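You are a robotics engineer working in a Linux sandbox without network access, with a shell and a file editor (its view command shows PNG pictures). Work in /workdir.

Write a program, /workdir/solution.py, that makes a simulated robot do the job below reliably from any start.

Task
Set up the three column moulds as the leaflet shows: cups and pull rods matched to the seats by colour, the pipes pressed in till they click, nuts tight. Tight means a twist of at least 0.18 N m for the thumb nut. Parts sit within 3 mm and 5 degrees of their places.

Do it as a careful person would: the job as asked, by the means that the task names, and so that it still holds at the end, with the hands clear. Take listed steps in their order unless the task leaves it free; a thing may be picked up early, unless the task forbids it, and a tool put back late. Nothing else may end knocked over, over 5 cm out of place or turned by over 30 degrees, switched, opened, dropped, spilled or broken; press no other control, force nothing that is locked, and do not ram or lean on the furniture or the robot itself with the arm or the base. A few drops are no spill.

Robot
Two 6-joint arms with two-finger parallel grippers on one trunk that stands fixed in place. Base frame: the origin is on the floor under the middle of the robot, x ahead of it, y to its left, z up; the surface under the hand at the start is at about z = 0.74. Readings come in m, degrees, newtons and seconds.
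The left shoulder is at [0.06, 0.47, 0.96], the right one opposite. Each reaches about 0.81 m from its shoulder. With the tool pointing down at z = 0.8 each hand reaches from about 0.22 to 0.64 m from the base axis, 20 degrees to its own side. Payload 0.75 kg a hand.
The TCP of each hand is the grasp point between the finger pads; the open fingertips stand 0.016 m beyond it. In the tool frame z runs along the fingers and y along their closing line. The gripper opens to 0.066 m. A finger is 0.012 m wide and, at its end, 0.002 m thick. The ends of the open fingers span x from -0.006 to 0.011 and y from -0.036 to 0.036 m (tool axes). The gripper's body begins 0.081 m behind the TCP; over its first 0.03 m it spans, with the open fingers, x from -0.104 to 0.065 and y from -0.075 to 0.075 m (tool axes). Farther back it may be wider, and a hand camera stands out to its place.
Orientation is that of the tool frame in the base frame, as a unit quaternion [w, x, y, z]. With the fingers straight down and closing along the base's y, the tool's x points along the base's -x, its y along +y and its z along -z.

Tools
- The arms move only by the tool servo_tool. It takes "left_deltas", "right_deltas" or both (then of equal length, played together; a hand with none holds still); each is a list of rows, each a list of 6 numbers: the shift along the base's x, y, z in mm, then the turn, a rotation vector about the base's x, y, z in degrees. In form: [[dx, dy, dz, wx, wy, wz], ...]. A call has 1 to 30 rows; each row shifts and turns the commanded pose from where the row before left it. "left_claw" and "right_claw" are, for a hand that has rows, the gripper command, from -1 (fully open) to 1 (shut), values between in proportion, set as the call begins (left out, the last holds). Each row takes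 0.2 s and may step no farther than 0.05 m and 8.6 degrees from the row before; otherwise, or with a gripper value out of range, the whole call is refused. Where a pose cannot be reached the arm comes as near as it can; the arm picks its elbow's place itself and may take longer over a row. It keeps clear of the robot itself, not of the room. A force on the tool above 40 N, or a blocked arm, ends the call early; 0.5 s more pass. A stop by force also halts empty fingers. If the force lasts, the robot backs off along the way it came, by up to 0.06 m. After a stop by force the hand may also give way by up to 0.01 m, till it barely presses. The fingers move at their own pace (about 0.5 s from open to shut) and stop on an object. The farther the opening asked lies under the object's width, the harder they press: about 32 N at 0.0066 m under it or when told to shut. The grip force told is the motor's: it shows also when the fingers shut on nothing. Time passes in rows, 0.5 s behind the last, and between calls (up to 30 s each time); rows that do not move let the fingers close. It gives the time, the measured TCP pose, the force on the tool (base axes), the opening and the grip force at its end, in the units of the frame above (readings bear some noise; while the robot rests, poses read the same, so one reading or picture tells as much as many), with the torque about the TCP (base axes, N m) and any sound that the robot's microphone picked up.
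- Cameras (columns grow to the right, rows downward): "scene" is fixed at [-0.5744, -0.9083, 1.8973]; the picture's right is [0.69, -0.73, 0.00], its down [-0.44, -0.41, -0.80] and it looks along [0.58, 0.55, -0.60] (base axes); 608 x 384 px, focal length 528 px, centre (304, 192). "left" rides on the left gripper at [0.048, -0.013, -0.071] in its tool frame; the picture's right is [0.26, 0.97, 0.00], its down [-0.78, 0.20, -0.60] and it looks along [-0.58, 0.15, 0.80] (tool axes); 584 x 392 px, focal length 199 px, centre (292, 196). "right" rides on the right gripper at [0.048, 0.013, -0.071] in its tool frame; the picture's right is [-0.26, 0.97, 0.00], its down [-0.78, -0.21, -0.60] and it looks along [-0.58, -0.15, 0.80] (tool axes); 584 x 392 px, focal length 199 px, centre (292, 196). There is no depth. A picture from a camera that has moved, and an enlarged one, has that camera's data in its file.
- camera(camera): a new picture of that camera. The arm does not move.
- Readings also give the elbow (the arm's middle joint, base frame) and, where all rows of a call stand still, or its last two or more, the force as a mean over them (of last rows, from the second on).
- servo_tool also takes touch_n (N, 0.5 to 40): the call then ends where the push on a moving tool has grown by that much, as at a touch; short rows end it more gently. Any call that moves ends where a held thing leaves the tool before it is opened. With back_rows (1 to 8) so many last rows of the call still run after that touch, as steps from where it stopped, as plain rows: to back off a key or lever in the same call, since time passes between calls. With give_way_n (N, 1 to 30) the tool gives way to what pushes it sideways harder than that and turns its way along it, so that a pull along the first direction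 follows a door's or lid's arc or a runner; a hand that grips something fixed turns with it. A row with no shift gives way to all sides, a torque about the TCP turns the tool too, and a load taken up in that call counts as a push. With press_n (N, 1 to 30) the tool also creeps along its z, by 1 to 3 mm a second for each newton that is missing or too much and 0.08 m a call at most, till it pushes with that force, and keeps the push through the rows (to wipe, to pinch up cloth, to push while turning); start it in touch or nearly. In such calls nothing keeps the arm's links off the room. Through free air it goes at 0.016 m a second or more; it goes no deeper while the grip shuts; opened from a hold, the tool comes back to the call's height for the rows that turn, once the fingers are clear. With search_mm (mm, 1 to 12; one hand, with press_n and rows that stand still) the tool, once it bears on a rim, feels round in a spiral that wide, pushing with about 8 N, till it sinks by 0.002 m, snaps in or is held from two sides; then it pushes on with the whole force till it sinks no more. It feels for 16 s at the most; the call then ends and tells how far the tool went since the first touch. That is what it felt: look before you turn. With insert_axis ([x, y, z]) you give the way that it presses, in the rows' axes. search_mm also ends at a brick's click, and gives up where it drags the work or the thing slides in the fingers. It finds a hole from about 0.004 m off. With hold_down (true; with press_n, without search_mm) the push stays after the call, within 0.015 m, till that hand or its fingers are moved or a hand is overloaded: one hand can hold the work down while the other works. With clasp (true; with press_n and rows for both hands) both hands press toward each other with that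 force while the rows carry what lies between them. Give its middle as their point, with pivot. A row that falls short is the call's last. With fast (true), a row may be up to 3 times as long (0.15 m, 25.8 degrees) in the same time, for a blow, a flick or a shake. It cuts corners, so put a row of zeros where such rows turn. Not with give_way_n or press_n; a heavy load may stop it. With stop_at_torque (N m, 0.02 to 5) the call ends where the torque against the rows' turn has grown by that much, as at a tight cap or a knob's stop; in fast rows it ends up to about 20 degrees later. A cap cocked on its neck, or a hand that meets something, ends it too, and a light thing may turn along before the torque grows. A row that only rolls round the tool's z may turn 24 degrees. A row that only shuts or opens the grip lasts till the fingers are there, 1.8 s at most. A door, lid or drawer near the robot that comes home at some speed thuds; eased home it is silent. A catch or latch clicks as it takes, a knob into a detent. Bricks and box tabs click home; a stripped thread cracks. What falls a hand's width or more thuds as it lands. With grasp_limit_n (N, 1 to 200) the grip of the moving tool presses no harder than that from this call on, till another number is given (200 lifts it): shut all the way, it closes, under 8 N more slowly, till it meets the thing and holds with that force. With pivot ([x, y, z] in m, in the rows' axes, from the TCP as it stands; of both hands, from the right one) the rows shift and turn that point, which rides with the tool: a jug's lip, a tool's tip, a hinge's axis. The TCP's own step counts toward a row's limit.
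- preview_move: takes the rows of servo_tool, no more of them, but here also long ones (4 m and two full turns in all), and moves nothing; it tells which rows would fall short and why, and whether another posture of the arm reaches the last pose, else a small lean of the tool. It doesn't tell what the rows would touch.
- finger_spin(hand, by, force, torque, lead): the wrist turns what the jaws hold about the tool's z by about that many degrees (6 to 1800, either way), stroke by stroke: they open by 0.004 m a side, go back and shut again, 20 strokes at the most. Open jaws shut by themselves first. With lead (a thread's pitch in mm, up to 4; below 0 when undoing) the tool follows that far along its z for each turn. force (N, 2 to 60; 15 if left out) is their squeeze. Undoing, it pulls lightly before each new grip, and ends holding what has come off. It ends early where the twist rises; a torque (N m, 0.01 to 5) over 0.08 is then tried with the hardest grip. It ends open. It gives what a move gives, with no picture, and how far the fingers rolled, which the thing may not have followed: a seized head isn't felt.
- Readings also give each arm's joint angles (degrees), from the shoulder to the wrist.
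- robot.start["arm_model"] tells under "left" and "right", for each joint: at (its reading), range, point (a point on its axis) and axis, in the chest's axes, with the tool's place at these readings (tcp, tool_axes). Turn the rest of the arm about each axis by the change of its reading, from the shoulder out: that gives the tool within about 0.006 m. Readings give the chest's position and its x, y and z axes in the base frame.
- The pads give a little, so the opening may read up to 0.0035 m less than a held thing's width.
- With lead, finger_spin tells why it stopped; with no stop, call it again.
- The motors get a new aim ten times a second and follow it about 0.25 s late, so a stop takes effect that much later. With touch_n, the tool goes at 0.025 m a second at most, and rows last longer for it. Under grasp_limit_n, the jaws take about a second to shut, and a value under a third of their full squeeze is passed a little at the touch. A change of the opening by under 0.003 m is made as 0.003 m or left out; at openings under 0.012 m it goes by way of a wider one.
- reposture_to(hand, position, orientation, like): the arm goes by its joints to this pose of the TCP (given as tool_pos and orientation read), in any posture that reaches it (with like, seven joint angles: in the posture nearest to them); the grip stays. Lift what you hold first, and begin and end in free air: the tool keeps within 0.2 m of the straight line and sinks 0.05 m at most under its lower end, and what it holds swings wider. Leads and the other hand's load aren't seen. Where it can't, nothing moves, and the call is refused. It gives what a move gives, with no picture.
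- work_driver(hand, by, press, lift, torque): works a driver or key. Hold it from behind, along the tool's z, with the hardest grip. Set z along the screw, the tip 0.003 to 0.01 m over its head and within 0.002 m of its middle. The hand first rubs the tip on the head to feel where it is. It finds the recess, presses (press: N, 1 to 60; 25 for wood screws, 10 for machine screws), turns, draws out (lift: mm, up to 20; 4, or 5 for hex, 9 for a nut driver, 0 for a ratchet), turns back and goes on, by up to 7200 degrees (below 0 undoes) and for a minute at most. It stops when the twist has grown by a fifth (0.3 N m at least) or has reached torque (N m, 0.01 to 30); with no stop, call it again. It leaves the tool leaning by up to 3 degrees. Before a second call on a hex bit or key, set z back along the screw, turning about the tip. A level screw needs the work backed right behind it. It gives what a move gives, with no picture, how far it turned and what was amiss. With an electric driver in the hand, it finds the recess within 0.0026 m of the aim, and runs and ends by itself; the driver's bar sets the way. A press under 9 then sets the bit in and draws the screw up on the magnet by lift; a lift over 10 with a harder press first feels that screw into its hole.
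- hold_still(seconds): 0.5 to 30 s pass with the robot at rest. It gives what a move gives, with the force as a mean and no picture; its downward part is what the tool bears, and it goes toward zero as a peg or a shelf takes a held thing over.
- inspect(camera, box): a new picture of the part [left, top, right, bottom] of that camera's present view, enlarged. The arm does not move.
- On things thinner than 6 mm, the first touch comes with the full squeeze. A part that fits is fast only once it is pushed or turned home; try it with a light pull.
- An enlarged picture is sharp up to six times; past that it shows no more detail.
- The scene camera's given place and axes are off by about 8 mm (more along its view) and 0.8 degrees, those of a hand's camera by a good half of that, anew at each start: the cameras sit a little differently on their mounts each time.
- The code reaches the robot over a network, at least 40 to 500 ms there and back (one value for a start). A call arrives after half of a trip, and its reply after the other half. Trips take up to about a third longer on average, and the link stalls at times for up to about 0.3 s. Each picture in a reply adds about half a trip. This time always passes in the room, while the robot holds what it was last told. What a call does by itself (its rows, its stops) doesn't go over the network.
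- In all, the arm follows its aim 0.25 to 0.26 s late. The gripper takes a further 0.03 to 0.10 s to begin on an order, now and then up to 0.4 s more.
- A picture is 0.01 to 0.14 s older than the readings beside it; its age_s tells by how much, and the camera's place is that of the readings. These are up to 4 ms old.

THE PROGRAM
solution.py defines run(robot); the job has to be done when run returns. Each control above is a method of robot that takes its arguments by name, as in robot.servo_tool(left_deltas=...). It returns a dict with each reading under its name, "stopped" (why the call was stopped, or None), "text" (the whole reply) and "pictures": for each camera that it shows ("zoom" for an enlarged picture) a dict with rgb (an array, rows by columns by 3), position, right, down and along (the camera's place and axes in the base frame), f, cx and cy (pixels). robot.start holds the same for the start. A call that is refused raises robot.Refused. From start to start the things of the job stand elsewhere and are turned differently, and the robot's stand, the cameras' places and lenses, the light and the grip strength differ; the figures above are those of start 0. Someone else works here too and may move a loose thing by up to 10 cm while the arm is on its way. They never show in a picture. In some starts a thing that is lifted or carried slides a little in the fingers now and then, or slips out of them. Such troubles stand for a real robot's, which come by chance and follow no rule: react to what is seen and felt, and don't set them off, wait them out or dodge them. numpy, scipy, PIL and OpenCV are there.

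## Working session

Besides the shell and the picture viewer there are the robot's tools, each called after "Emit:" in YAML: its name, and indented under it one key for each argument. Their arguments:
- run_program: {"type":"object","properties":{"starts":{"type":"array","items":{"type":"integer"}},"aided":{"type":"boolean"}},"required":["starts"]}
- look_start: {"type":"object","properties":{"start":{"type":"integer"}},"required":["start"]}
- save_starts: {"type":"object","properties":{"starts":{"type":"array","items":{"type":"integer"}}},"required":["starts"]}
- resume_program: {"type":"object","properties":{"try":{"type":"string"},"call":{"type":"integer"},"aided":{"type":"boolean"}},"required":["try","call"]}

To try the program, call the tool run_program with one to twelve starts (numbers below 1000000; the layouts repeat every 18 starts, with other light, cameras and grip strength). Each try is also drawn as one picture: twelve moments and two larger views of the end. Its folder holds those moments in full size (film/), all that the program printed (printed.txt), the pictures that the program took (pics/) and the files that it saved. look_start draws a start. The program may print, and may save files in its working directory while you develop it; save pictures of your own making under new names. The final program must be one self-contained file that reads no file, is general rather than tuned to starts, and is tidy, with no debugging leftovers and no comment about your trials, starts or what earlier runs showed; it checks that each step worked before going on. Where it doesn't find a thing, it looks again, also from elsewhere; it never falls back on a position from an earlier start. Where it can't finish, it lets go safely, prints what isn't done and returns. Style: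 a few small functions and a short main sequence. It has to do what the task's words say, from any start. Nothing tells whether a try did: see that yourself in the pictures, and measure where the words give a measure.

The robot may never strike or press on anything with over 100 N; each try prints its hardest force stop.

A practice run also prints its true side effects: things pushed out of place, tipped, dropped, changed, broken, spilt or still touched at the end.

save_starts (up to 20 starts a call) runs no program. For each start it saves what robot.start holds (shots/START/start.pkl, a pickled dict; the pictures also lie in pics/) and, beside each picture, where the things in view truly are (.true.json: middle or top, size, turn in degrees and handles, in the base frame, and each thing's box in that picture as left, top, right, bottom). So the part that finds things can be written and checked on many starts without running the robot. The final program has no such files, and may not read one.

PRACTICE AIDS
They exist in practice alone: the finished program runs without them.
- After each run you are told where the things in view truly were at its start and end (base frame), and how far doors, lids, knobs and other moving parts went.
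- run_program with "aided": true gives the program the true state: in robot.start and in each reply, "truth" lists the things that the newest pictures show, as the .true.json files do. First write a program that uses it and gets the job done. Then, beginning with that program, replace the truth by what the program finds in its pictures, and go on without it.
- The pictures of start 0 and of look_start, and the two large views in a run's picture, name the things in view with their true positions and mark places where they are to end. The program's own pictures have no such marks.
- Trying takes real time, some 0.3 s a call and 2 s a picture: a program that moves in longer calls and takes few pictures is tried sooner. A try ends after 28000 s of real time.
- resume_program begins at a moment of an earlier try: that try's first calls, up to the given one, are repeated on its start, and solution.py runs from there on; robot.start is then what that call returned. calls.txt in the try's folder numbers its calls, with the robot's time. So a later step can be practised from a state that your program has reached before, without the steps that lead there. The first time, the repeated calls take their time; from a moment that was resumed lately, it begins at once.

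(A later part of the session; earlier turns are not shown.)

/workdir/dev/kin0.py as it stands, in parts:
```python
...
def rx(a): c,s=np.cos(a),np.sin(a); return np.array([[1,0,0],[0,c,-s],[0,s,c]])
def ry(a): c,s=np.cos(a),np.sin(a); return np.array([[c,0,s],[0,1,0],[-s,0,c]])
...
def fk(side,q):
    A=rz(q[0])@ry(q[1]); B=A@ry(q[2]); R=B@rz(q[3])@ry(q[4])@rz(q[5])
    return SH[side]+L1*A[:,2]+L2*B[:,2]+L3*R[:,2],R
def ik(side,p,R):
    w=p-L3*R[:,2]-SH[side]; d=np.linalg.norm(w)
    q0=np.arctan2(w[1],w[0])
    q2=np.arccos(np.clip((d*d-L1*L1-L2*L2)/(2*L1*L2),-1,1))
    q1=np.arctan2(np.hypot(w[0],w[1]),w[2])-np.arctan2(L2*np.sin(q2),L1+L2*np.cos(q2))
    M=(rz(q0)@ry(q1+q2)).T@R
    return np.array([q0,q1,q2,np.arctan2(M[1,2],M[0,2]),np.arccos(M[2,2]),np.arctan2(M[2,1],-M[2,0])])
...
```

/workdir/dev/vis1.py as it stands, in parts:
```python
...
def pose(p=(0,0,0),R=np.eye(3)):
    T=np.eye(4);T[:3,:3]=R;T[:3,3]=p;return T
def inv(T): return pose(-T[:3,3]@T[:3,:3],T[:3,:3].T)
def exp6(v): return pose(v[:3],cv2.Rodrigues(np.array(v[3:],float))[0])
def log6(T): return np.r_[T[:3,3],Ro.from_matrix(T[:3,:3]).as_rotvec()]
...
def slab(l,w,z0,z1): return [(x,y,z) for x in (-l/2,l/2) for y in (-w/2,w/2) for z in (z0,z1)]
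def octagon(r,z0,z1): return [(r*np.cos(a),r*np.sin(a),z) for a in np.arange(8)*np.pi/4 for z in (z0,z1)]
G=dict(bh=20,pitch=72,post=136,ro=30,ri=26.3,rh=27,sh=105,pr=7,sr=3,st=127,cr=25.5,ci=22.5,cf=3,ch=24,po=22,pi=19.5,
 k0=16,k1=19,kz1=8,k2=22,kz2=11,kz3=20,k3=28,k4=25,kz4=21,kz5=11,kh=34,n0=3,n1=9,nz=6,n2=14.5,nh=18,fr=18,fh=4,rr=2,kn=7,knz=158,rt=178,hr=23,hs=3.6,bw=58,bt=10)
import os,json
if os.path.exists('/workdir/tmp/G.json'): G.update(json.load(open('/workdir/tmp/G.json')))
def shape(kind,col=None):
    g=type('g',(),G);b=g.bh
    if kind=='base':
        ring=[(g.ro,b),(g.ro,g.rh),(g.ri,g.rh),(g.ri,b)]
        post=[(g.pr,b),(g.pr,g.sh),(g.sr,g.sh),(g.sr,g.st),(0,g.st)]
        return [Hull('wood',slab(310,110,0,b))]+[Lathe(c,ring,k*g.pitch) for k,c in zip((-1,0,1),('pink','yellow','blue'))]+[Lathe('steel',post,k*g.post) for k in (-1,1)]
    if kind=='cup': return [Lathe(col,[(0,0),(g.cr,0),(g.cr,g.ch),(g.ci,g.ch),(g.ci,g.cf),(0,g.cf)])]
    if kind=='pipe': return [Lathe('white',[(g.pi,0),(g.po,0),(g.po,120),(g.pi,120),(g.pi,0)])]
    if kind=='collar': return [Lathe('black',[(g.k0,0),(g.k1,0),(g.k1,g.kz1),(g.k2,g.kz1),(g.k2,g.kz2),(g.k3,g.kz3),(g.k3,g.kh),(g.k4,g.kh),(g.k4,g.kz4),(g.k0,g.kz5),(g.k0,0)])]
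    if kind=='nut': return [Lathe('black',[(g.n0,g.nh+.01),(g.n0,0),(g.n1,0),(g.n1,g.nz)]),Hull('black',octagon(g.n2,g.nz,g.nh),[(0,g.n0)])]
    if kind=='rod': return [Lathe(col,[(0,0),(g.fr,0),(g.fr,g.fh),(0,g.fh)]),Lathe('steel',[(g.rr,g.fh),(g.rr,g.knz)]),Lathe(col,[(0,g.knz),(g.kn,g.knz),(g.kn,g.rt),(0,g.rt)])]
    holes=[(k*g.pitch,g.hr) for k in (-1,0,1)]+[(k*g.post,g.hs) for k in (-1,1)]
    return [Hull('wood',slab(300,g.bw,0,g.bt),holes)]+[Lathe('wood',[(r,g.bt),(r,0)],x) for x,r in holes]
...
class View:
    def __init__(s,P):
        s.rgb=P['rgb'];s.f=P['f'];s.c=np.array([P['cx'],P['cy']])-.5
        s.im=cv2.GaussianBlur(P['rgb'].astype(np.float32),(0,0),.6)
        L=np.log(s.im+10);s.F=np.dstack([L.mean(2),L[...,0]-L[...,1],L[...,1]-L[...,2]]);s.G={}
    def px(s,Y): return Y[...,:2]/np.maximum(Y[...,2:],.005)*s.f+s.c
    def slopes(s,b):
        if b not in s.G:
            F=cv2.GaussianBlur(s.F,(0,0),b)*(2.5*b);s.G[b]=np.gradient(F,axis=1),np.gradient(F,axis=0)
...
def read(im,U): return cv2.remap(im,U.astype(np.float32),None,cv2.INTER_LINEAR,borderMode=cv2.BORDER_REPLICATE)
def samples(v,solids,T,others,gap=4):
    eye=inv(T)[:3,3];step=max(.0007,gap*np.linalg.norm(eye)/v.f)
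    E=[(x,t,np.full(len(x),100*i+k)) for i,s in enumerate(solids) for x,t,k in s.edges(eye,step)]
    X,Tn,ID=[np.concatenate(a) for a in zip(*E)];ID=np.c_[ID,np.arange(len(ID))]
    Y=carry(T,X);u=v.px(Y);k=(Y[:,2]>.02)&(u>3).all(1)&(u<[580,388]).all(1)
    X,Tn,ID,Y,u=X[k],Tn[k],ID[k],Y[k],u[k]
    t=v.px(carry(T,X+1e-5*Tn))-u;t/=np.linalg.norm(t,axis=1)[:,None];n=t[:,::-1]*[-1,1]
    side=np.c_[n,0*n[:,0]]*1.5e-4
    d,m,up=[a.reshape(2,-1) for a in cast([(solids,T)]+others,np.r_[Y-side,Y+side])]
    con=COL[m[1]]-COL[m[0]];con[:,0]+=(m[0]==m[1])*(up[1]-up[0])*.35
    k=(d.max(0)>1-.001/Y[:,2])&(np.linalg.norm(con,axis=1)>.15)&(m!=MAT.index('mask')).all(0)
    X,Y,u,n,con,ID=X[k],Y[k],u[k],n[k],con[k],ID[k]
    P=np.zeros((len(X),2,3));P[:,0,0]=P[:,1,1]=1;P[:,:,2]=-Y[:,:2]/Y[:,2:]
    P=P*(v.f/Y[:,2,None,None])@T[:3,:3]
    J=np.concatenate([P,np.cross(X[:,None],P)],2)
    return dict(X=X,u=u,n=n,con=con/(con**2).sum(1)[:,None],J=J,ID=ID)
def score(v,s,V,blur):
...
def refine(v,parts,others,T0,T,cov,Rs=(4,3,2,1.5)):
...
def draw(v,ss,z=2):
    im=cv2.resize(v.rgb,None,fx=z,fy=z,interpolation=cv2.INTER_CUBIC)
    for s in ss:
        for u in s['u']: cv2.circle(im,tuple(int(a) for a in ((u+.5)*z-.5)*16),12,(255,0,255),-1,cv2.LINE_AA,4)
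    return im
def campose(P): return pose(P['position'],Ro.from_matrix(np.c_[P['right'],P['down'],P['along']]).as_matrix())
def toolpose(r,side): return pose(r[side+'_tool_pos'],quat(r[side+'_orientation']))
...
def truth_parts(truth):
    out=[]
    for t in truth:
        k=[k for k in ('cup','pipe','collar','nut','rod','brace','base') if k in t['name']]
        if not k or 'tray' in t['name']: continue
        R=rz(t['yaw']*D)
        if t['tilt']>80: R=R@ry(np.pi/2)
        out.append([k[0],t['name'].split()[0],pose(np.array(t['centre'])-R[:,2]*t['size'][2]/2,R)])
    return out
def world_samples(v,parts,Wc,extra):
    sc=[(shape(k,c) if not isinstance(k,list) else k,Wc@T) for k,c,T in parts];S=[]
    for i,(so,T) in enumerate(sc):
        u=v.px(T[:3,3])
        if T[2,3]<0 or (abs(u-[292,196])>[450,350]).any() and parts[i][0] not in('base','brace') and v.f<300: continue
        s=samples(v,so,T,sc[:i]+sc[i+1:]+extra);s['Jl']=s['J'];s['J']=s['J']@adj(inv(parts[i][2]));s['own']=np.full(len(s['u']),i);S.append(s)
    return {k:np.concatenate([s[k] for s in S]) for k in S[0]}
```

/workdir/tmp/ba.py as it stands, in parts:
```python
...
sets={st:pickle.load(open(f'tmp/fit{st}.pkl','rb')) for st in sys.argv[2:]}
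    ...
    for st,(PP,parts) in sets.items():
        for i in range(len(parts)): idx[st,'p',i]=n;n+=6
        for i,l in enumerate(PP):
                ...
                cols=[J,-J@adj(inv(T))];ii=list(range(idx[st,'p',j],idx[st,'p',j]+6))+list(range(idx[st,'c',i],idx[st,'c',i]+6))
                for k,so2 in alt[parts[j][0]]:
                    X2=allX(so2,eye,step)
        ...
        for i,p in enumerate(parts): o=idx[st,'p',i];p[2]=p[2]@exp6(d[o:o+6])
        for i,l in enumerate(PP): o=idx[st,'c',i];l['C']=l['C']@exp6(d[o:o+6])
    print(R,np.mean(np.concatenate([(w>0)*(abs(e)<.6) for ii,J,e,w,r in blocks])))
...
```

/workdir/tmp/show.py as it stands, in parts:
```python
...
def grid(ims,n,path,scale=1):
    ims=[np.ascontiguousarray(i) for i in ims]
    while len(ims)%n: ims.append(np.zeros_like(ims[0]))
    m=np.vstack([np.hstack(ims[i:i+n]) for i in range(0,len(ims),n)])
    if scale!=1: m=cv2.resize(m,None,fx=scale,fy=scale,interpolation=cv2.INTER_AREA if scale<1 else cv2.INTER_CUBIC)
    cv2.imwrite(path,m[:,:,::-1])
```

View /workdir/tmp/a.png

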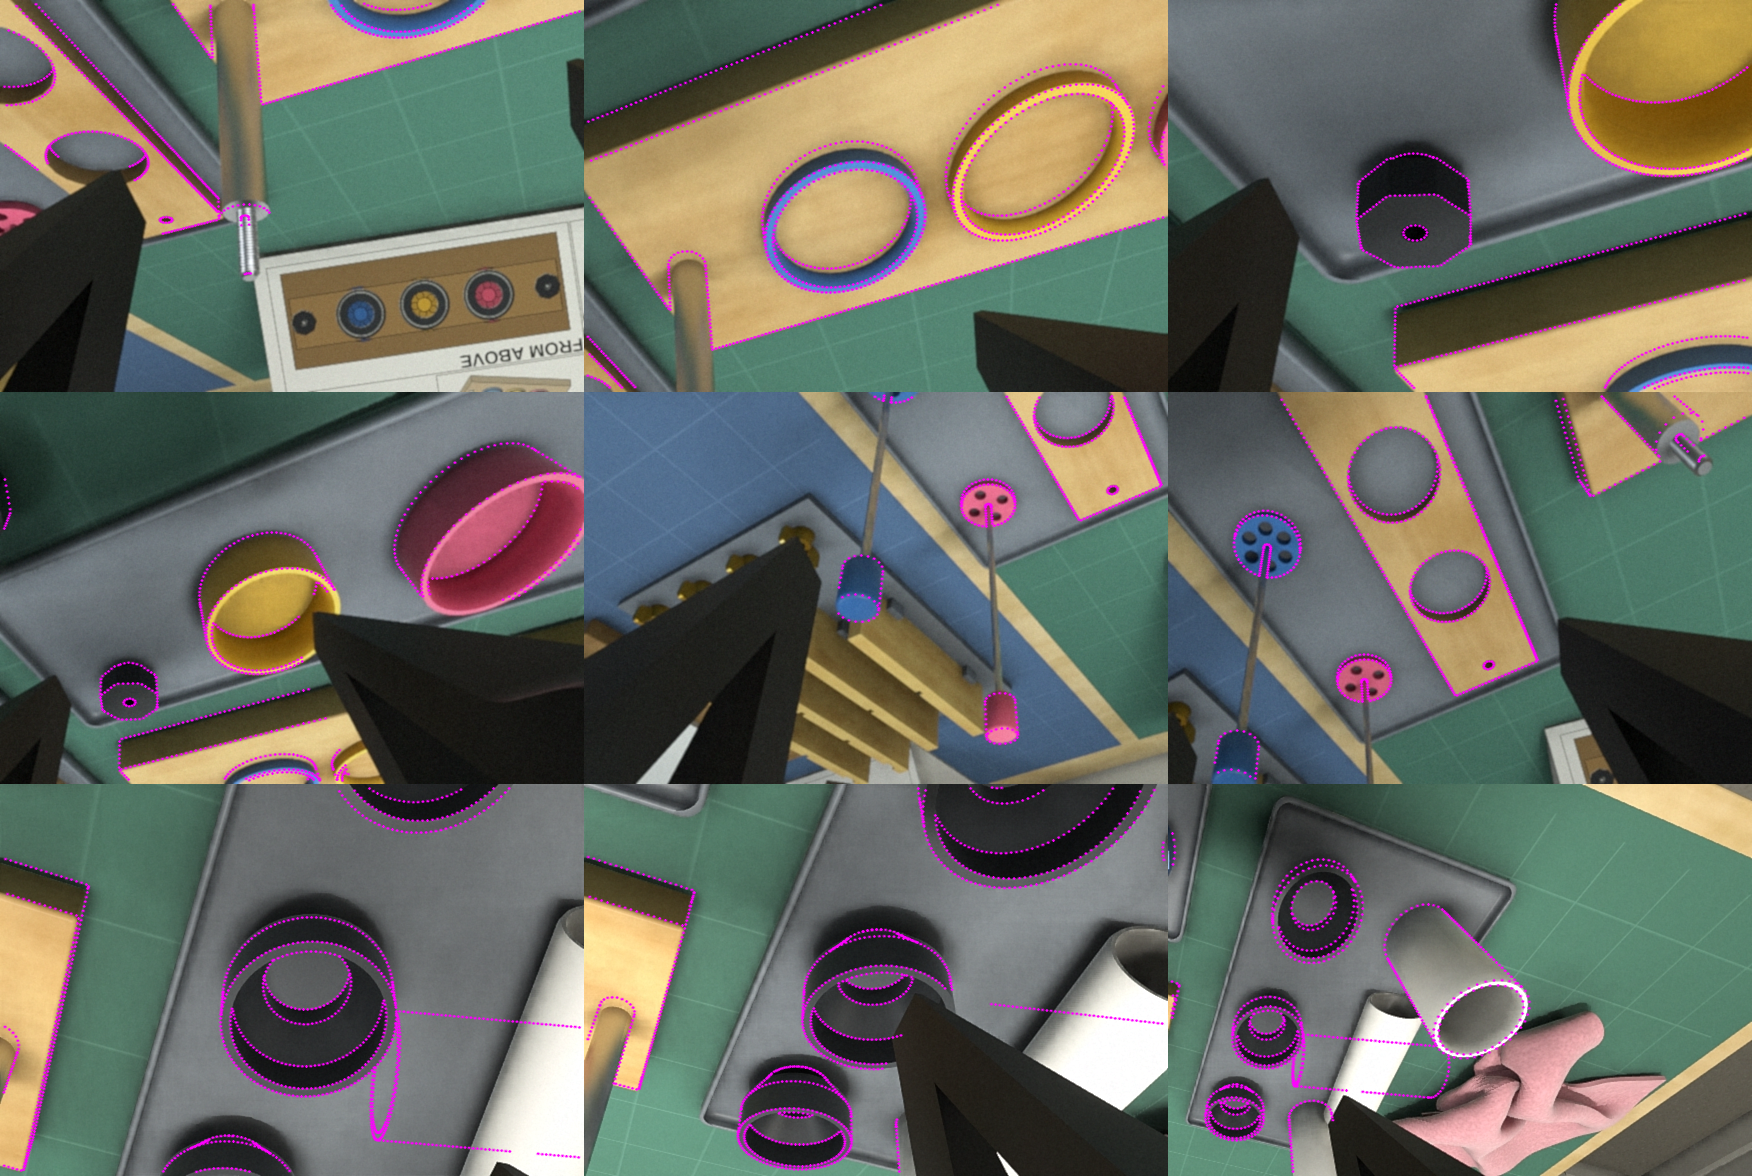

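```bash
cd /workdir; python3 - <<'E'
import json,pickle,sys
sys.path[:0]=['dev','tmp']
s=open('dev/vis1.py').read()
s=s.replace("if t['tilt']>80: R=R@ry(np.pi/2)","if t['tilt']>80: R=R@rx(np.pi/2)")
open('dev/vis1.py','w').write(s)
G=json.load(open('tmp/G.json'));G.update(bh=25,sr=3,k1=18,kz1=9,k2=22,kz2=11,pitch=72,post=137);json.dump(G,open('tmp/G.json','w'))
from vis1 import *
PP,parts=pickle.load(open('tmp/fit12.pkl','rb'))
tr=truth_parts(json.load(open(f'shots/12/pics/000_scene.true.json'))['things'])
for p,t in zip(parts,tr):
    if abs(t[2][2,2])<.5: p[2]=t[2]
pickle.dump((PP,parts),open('tmp/fit12.pkl','wb'))
E
python3 tmp/ba.py "(4,3,2,2,1.5,1.5)" 12 5
cat > tmp/err.py <<'E'
import sys;sys.path[:0]=['dev','tmp']
from vis1 import *
from scipy.optimize import least_squares
np.set_printoptions(suppress=True,linewidth=200,precision=2)
for st in sys.argv[1:]:
  PP,parts=pickle.load(open(f'tmp/fit{st}.pkl','rb'))
  for side in ('right','left'):
    L=[l for l in PP if l['side']==side and l['zoom']==1]
    M0=inv(toolpose(L[0]['r'],side))@campose(L[0]['P'])
    Q=[];
    for l in L:
        T=campose(l['P'])@inv(M0);Q.append(ik(side,T[:3,3],T[:3,:3]))
    def res(x,mode):
        r=[]
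        for l,q in zip(L,Q):
            dq=x[6:12].copy()
            if mode>0: dq[1]+=x[12]*np.sin(q[1])+x[15]*np.sin(q[1]+q[2]);dq[2]+=x[13]*np.sin(q[1]+q[2]);dq[4]+=x[14]*np.sin(q[1]+q[2]+q[4])
            p,R=fk(side,q+dq);C=pose(p,R)@M0@exp6(x[:6])
            if mode>1: C=exp6(x[16:22])@C
            r.append(log6(inv(C)@l['C'])*np.r_[[1000]*3,[3/D]*3])
        return np.r_[np.ravel(r),x*np.r_[[100]*3,[50]*3,[10]*16]]
    for mode in (0,1,2):
        o=least_squares(res,np.zeros(22),args=(mode,),loss='soft_l1');r=o.fun[:-22].reshape(-1,6)
        print(st,side,mode,'rms mm',np.median(abs(r[:,:3]),0)*1.5,'deg',np.median(abs(r[:,3:]),0)*.5,'mount',o.x[:3]*1000,o.x[3:6]/D,'dq',o.x[6:16]/D,o.x[16:19]*1000 if mode>1 else '',o.x[19:]/D if mode>1 else '')
    if side=='right' and st=='12': print(np.c_[r/[1,1,1,3,3,3],np.round(np.array(Q)/D)])
E
python3 tmp/err.py 12 5
```

```text
4 0.5270078580595772
3 0.5765595041690819
2 0.6055583829354103
2 0.6131642296718973
1.5 0.617006247102713
1.5 0.6129348577031936
{'bh': 22.0, 'pitch': 71.5, 'post': 136.7, 'ro': 30.7, 'ri': 27.6, 'rh': 32.7, 'sh': 108.3, 'pr': 7.6, 'sr': 1.4, 'st': 127.0, 'cr': 25.6, 'ci': 23.1, 'cf': 1.7, 'ch': 23.7, 'po': 22.0, 'pi': 19.5, 'k0': 14.7, 'k1': 17.0, 'kz1': 10.8, 'k2': 24.1, 'kz2': 10.8, 'kz3': 18.0, 'k3': 28.0, 'k4': 24.8, 'kz4': 20.3, 'kz5': 9.6, 'kh': 33.7, 'n0': 2.8, 'n1': 9.0, 'nz': 5.9, 'n2': 14.4, 'nh': 18.0, 'fr': 18.1, 'fh': 5.2, 'rr': 1.9, 'kn': 7.5, 'knz': 158.4, 'rt': 177.9, 'hr': 23.1, 'hs': 3.3, 'bw': 57.9, 'bt': 9.5}
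12 right 0 rms mm [2.49 1.46 0.87] deg [0.39 0.42 0.25] mount [-0.01  0.54 -1.81] [ 0.92 -0.16 -0.19] dq [ 1.26 -0.73  0.9  -2.25 -1.69 -1.54  0.    0.    0.    0.  ]  
12 right 1 rms mm [2.07 1.52 1.09] deg [0.37 0.43 0.28] mount [-0.11  0.18 -1.5 ] [ 0.95 -0.18 -0.21] dq [ 1.28 -0.89  0.14 -2.26 -1.66 -1.54  0.4   0.77  0.22 -0.12]  
12 right 2 rms mm [2.04 1.8  0.6 ] deg [0.38 0.42 0.34] mount [-0.36 -0.47 -0.33] [ 0.88 -0.11 -0.17] dq [ 0.82 -1.73 -0.03 -2.3  -1.79 -1.91 -0.03  0.47  0.47 -0.11] [-26.35 -17.68  -3.44] [-1.09  1.28  0.07]
[[  0.05   0.97  -0.61   0.34   0.1    0.07  42.    54.    38.     1.    91.   -79.  ]
 [  3.45  -4.54   0.74  -0.61  -0.48  -0.89  34.    36.    73.    20.    72.   -86.  ]
 [ -0.8    0.25   0.28   0.12   0.28   0.03  43.    40.    61.    -1.    83.   -58.  ]
 [  0.07   0.01   0.08   0.11   0.1   -0.02  39.    41.    61.    -0.    82.   -58.  ]
 [ -1.36  -0.51   0.4   -0.15   0.14   0.18  40.    26.    77.     4.    72.   -17.  ]
 [  4.12   0.71  -0.17  -0.05  -0.57  -0.2   40.    40.    57.    11.    81.   104.  ]
 [  1.11  -3.32   1.45  -0.5   -0.11  -0.29  47.    51.    29.    -2.    99.    70.  ]
 [ -5.33   1.2   -1.41  -0.16   0.89   0.41  47.    53.    24.    -5.   101.    69.  ]
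 [  7.14  -2.66   1.34  -0.2   -1.19  -0.44  47.    50.    33.     4.    97.   -46.  ]
 [  5.78   4.65  -1.08   0.59  -0.78  -0.66  28.    25.    76.    18.    78.   -80.  ]
 [ -2.6   -1.12   0.02  -0.2    0.4    0.47  32.    23.    83.    10.    62.   -32.  ]
 [ -2.76  -1.24   0.08  -0.2    0.39   0.45  33.    22.    83.     8.    64.   -31.  ]
 [  0.44  -5.33  -1.11  -1.1    0.12  -0.24  31.    36.    67.    21.    72.    99.  ]
 [ -1.4    0.51  -0.03   0.11   0.13   0.23  48.    21.    90.    -1.    56.    11.  ]
 [ -1.66   1.3    0.09   0.25   0.28   0.17  39.    40.    52.     4.    90.   -68.  ]
 [  2.23   1.41   0.38   0.33  -0.32  -0.01  37.    41.    48.     5.    92.   -68.  ]
 [  0.64   6.32   3.79   1.31  -0.37   0.12  60.    15.    98.   -20.    53.    58.  ]
 [ -0.05  -0.14  -0.6   -0.05  -0.04  -0.08  57.    20.    95.   -29.    58.    83.  ]
 [ -0.91  -3.74  -2.26  -0.54   0.15   0.02  46.    26.    94.   -28.    48.    72.  ]
 [  0.78   0.91  -0.13   0.54  -0.62  -0.31  53.    28.   106.   -21.    40.    79.  ]
 [ -0.66  -0.06   0.11   0.34   0.18   0.39  23.    15.    86.    -7.    71.    44.  ]]
12 left 0 rms mm [0.76 1.24 0.54] deg [0.22 0.3  0.15] mount [ 1.89 -0.14 -4.29] [ 0.28  0.01 -0.08] dq [-0.01 -0.95  1.   -0.58 -1.33 -1.2   0.    0.    0.    0.  ]  
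12 left 1 rms mm [0.75 1.25 0.55] deg [0.2  0.25 0.16] mount [ 1.97  0.36 -4.62] [ 0.27  0.04 -0.05] dq [-0.01  0.82 -3.08 -0.62 -1.61 -1.17 -0.05  4.33  0.78 -1.81]  
12 left 2 rms mm [1.03 0.48 0.46] deg [0.11 0.16 0.25] mount [ 1.95 -0.89 -1.85] [ 0.24 -0.13 -0.17] dq [-0.02 -0.74  1.42 -1.06 -1.56 -0.76 -0.55 -2.31  0.48  0.91] [-13.03  26.19   0.87] [1.3  0.52 0.41]
5 right 0 rms mm [2.27 1.9  0.84] deg [0.38 0.34 0.2 ] mount [ 0.8  -5.8  -5.82] [0.   0.42 0.28] dq [-1.09  0.2  -0.58  2.48  1.59 -0.05  0.    0.    0.    0.  ]  
5 right 1 rms mm [2.5  1.84 0.78] deg [0.42 0.36 0.23] mount [ 0.92 -6.44 -5.04] [-0.04  0.42  0.28] dq [-1.12 -2.76  1.11  2.49  1.52 -0.06  0.07 -1.77  0.83  2.89]  
5 right 2 rms mm [1.71 1.43 1.24] deg [0.5  0.35 0.27] mount [ 2.8  -6.12 -6.16] [-0.14  0.08  0.05] dq [ 0.21 -5.93  2.53  2.61  1.1   0.73 -0.35 -3.19  0.34  4.34] [-17.46 -38.01  -9.93] [-1.81  1.65 -0.36]
5 left 0 rms mm [2.1  3.2  0.94] deg [0.32 0.29 0.25] mount [-3.46  1.31  2.41] [ 0.62 -0.12 -0.01] dq [ 0.26 -1.26  1.31 -2.02 -2.3   0.55  0.    0.    0.    0.  ]  
5 left 1 rms mm [1.5  1.82 0.83] deg [0.35 0.49 0.33] mount [-3.71  1.89  2.17] [ 0.57 -0.06  0.04] dq [ 0.3   1.66 -6.34 -2.12 -2.64  0.64  0.58  8.37  0.59 -3.56]  
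5 left 2 rms mm [1.72 1.26 0.71] deg [0.29 0.21 0.18] mount [-2.83 -0.19  5.68] [ 0.37 -0.09  0.05] dq [ 0.12 -4.2   1.67 -1.7  -1.96  1.61  0.28 -1.43  0.14  1.14] [-38.09  16.38  -3.62] [1.27 2.14 1.14]
```

```bash
cd /workdir; python3 - <<'E'
import json
s=open('dev/vis1.py').read()
s=s.replace("G=dict(bh=20,","G=dict(bl=310,bb=110,rb=25,b0=0,bh=20,").replace("ring=[(g.ro,b),(g.ro,g.rh),(g.ri,g.rh),(g.ri,b)]","ring=[(g.ro,g.rb),(g.ro,g.rh),(g.ri,g.rh),(g.ri,g.rb)]").replace("post=[(g.pr,b)","post=[(g.pr,g.rb)").replace("slab(310,110,0,b)","slab(g.bl,g.bb,g.b0,b)")
open('dev/vis1.py','w').write(s)
G=json.load(open('tmp/G.json'));G.update(bh=24,sr=3,rb=25.5);json.dump(G,open('tmp/G.json','w'))
E
python3 tmp/ba.py "(3,3,2,2,1.5,1.5)" 12 5;python3 tmp/err.py 12 5 | grep ' 0 rms'
python3 -c "
import sys;sys.path[:0]=['dev','tmp']
from vis1 import *;from show import grid
PP,parts=pickle.load(open('tmp/fit12.pkl','rb'));ims=[]
for i in (1,7,8,9):
    l=PP[i];v=View(l['P']);ims.append(draw(v,[world_samples(v,parts,inv(l['C']),l['ex'])],2)[:520,130:1040])
grid(ims,2,'tmp/a.png')"
```

```text
3 0.5616359574421023
3 0.6420475072254336
2 0.6563735345275475
2 0.6476051155883592
1.5 0.6544860234445447
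1.5 0.6466123451278044
{'bl': 309.0, 'bb': 110.4, 'rb': 26.2, 'b0': 3.4, 'bh': 23.0, 'pitch': 71.3, 'post': 136.4, 'ro': 30.4, 'ri': 27.3, 'rh': 34.4, 'sh': 108.2, 'pr': 7.4, 'sr': 1.4, 'st': 127.0, 'cr': 25.7, 'ci': 23.4, 'cf': 2.3, 'ch': 23.7, 'po': 22.1, 'pi': 19.5, 'k0': 14.7, 'k1': 17.1, 'kz1': 10.9, 'k2': 24.1, 'kz2': 10.9, 'kz3': 18.1, 'k3': 28.0, 'k4': 24.8, 'kz4': 20.3, 'kz5': 9.6, 'kh': 33.7, 'n0': 2.8, 'n1': 8.9, 'nz': 5.9, 'n2': 14.4, 'nh': 18.0, 'fr': 18.1, 'fh': 4.9, 'rr': 1.9, 'kn': 7.5, 'knz': 158.4, 'rt': 177.9, 'hr': 23.0, 'hs': 3.3, 'bw': 57.9, 'bt': 9.4}
12 right 0 rms mm [2.04 1.76 1.08] deg [0.16 0.23 0.23] mount [ 0.29 -0.67 -1.75] [ 0.72 -0.14 -0.19] dq [ 1.08 -0.97  1.11 -2.07 -1.82 -1.78  0.    0.    0.    0.  ]  
12 left 0 rms mm [0.91 1.45 0.63] deg [0.21 0.25 0.17] mount [ 1.96 -0.82 -4.48] [ 0.15 -0.04 -0.12] dq [ 0.02 -1.06  1.06 -0.61 -1.35 -1.09  0.    0.    0.    0.  ]  
5 right 0 rms mm [2.96 3.06 0.32] deg [0.47 0.26 0.36] mount [ 1.1  -7.11 -4.41] [-0.01  0.44  0.28] dq [-1.23 -0.41  0.05  2.6   1.27 -0.31  0.    0.    0.    0.  ]  
5 left 0 rms mm [2.45 3.2  1.18] deg [0.33 0.31 0.22] mount [-3.67  0.53  3.24] [ 0.54 -0.02  0.06] dq [ 0.14 -1.65  1.72 -1.93 -2.57  0.43  0.    0.    0.    0.  ]  
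```

View /workdir/tmp/a.png

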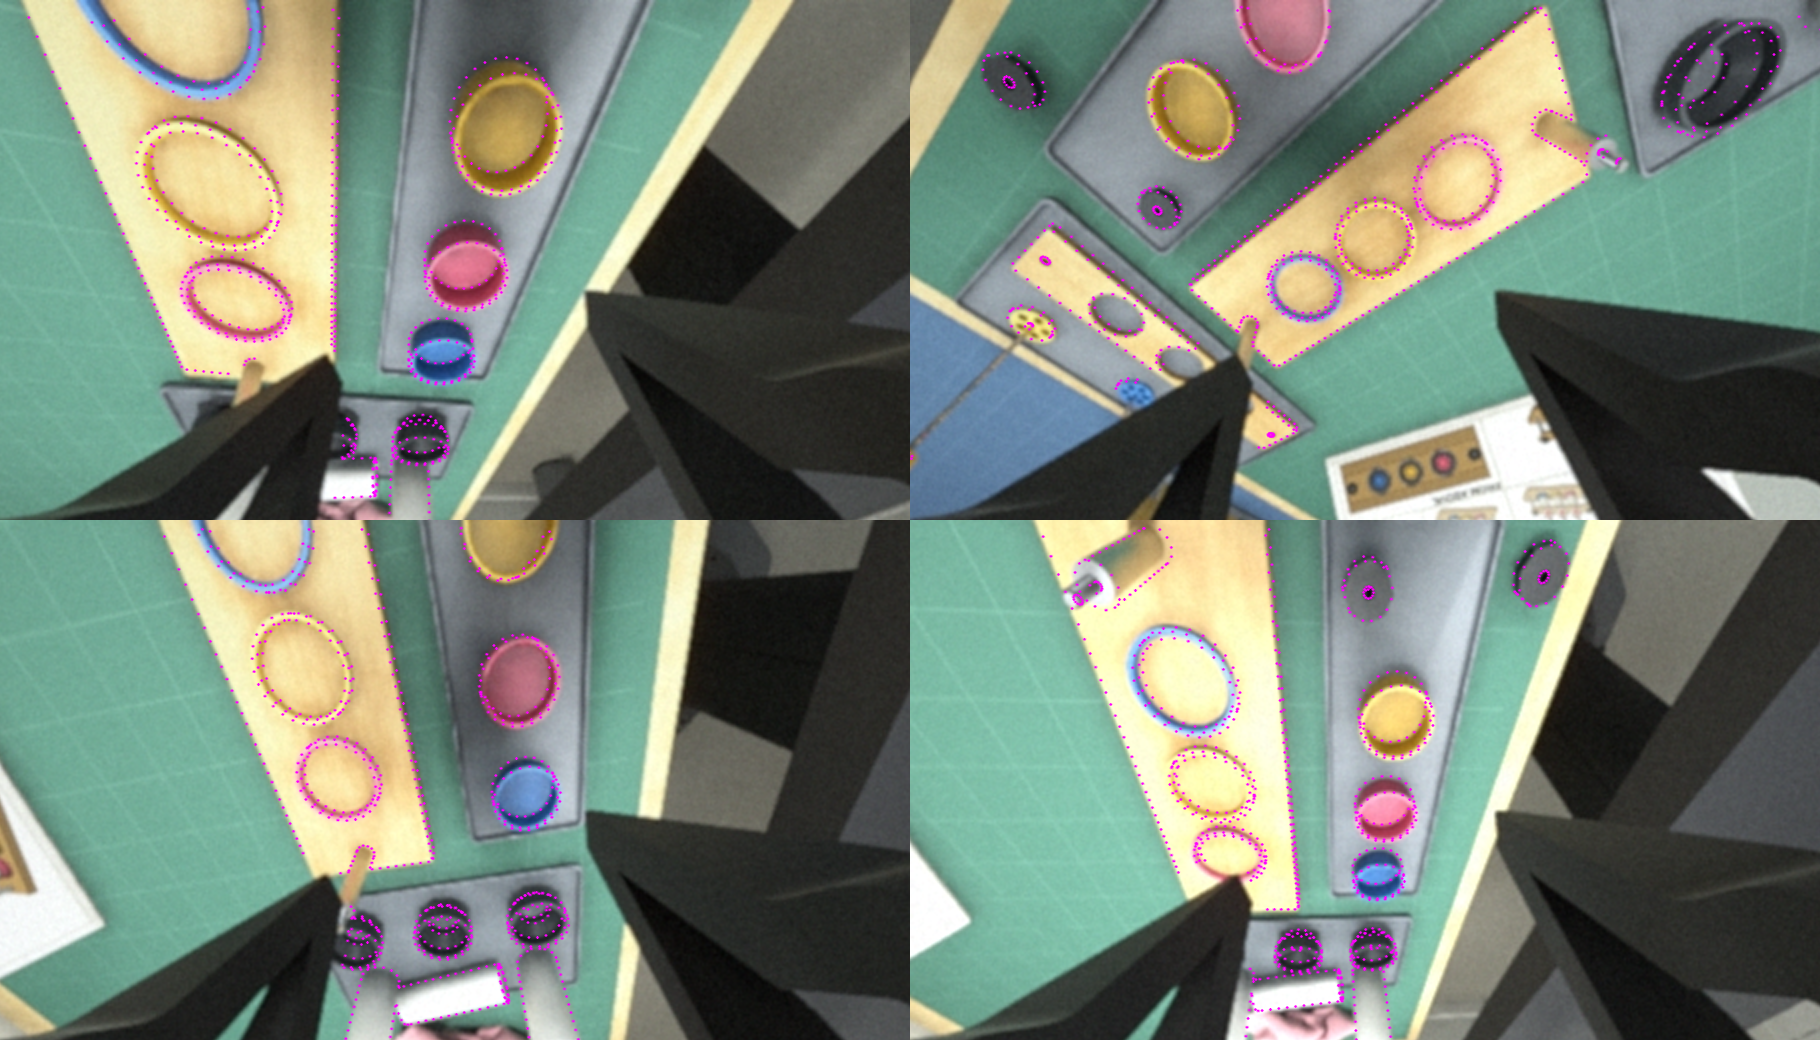

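```bash
cd /workdir; python3 - <<'E'
s=open('dev/vis1.py').read()
s=s.replace("    def px(s,Y): return Y[...,:2]/np.maximum(Y[...,2:],.005)*s.f+s.c","""    def px(s,Y):
        x=Y[...,:2]/np.maximum(Y[...,2:],.005);r2=np.minimum((x*x).sum(-1,keepdims=True),4)
        return (x*(1+s.K[0]+s.K[1]*r2+s.K[4]*r2*r2)+s.K[2:4])*s.f+s.c""").replace("s.rgb=P['rgb'];","s.rgb=P['rgb'];s.K=P.get('K',np.zeros(5));")
s=s.replace("return dict(X=X,","return dict(Y=Y,X=X,")
open('dev/vis1.py','w').write(s)
s=open('tmp/ba.py').read()
s=s.replace("        for i in range(len(parts)): idx","        for sd in ('left','right'): idx[st,sd]=n;n+=5\n        for i in range(len(parts)): idx")
s=s.replace("                for k,so2 in alt","""                x=s['Y'][:,:2]/s['Y'][:,2:];r2=(x*x).sum(1);nx=(s['n']*x).sum(1)
                cols.append(v.f*np.c_[nx,nx*r2,s['n'],nx*r2*r2]);ii+=list(range(idx[st,l['side']],idx[st,l['side']]+5))
                for k,so2 in alt""")
s=s.replace("        for i,l in enumerate(PP): o=idx[st,'c',i];","        for l in PP: o=idx[st,l['side']];l['P']['K']=l['P'].get('K',0)+d[o:o+5]\n        for i,l in enumerate(PP): o=idx[st,'c',i];")
s+="\nfor st in sets: print(st,sets[st][0][0]['P']['K']*100,sets[st][0][-1]['P']['K']*100)\n"
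open('tmp/ba.py','w').write(s)
E
python3 tmp/ba.py "(4,4,3,3,2,2,1.5,1.5)" 12 5;python3 tmp/err.py 12 5 | grep ' 0 rms'
```

```text
4 0.6321005289824342
4 0.6442271447260471
3 0.6530488761401071
3 0.653296863439679
2 0.6610047793210223
2 0.6549920298152264
1.5 0.6570504905372336
1.5 0.6478568749862125
{'bl': 308.9, 'bb': 110.4, 'rb': 26.2, 'b0': 3.5, 'bh': 23.1, 'pitch': 71.4, 'post': 136.7, 'ro': 30.5, 'ri': 27.3, 'rh': 34.4, 'sh': 107.6, 'pr': 6.9, 'sr': 0.8, 'st': 127.0, 'cr': 25.7, 'ci': 23.5, 'cf': 2.3, 'ch': 23.6, 'po': 22.0, 'pi': 19.6, 'k0': 14.7, 'k1': 17.3, 'kz1': 2.0, 'k2': 17.8, 'kz2': 1.8, 'kz3': 17.9, 'k3': 28.0, 'k4': 24.8, 'kz4': 20.2, 'kz5': 9.6, 'kh': 33.7, 'n0': 2.8, 'n1': 8.9, 'nz': 5.9, 'n2': 14.4, 'nh': 18.0, 'fr': 18.1, 'fh': 5.0, 'rr': 1.9, 'kn': 7.5, 'knz': 158.3, 'rt': 177.9, 'hr': 23.0, 'hs': 3.3, 'bw': 57.9, 'bt': 9.3}
12 [-0.71 -0.68  0.06  0.51  0.13] [-0.53 -0.45 -0.24  0.7   0.01]
5 [ 0.32 -0.08 -1.33 -1.29  0.04] [ 1.4   0.84  0.55  1.7  -0.29]
12 right 0 rms mm [2.47 2.08 1.13] deg [0.29 0.31 0.19] mount [ 0.63 -1.43  0.2 ] [ 0.33 -0.15 -0.21] dq [ 1.17 -1.16  1.36 -2.13 -1.99 -1.71  0.    0.    0.    0.  ]  
12 left 0 rms mm [0.65 1.6  0.51] deg [0.22 0.12 0.12] mount [ 1.98 -0.32 -4.51] [-0.32 -0.15 -0.19] dq [ 0.01 -0.87  0.93 -0.64 -1.34 -1.01  0.    0.    0.    0.  ]  
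5 right 0 rms mm [1.64 2.96 1.55] deg [0.72 0.26 0.23] mount [ -0.75 -11.19  -1.69] [0.63 0.11 0.07] dq [-1.32 -0.47 -0.3   2.73  1.55 -0.29  0.    0.    0.    0.  ]  
5 left 0 rms mm [4.11 2.6  1.01] deg [0.33 0.38 0.22] mount [-3.27 -0.21 -1.6 ] [-0.11  0.13  0.17] dq [ 0.23 -1.9   1.93 -2.03 -2.79  0.52  0.    0.    0.    0.  ]  
```

```bash
cd /workdir; cat > tmp/r1.py <<'E'
import sys;sys.path[:0]=['dev','tmp']
from vis1 import *;from show import grid
np.set_printoptions(suppress=True,linewidth=200,precision=2)
G.update(bl=310,bb=110,bh=25,rb=25,rh=33,b0=0,pitch=72,post=137,ro=30.5,ri=27.5,sr=3,pr=7.5,sh=108)
G.update(eval(sys.argv[1]))
PP,parts=pickle.load(open('tmp/fit12.pkl','rb'));ims=[];so=shape('base')
for i in (20,53,7,9):
    l=PP[i];l['P'].pop('K');v=View(l['P']);T0=inv(l['C'])@parts[0][2];f=lambda T:samples(v,so,T,l['ex'])
    T,H,q,n=refine(v,f,None,T0,T0,np.diag([.01]*3+[.05]*3)**2,(8,6,4,3,2,2));print(q,n,log6(inv(T0)@T)*1000)
    ims.append(draw(v,[f(T)],1.5) if l['zoom']>1 else draw(v,[f(T)],3)[:588,300:1176])
grid(ims,2,'tmp/a.png')
E
python3 tmp/r1.py {}
```

```text
0.32729887768730825 927 [-0.45  1.26 -0.49  5.85  0.2   1.33]
0.603451474626208 247 [  3.19   3.92  -2.92 -36.28 -13.5   -3.91]
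0.46374188938348276 441 [  0.92   2.92  -0.74 -28.86  -4.61   7.23]
0.4135410255358466 383 [-4.94  2.53 -2.96 -6.39 20.09 -0.77]
```

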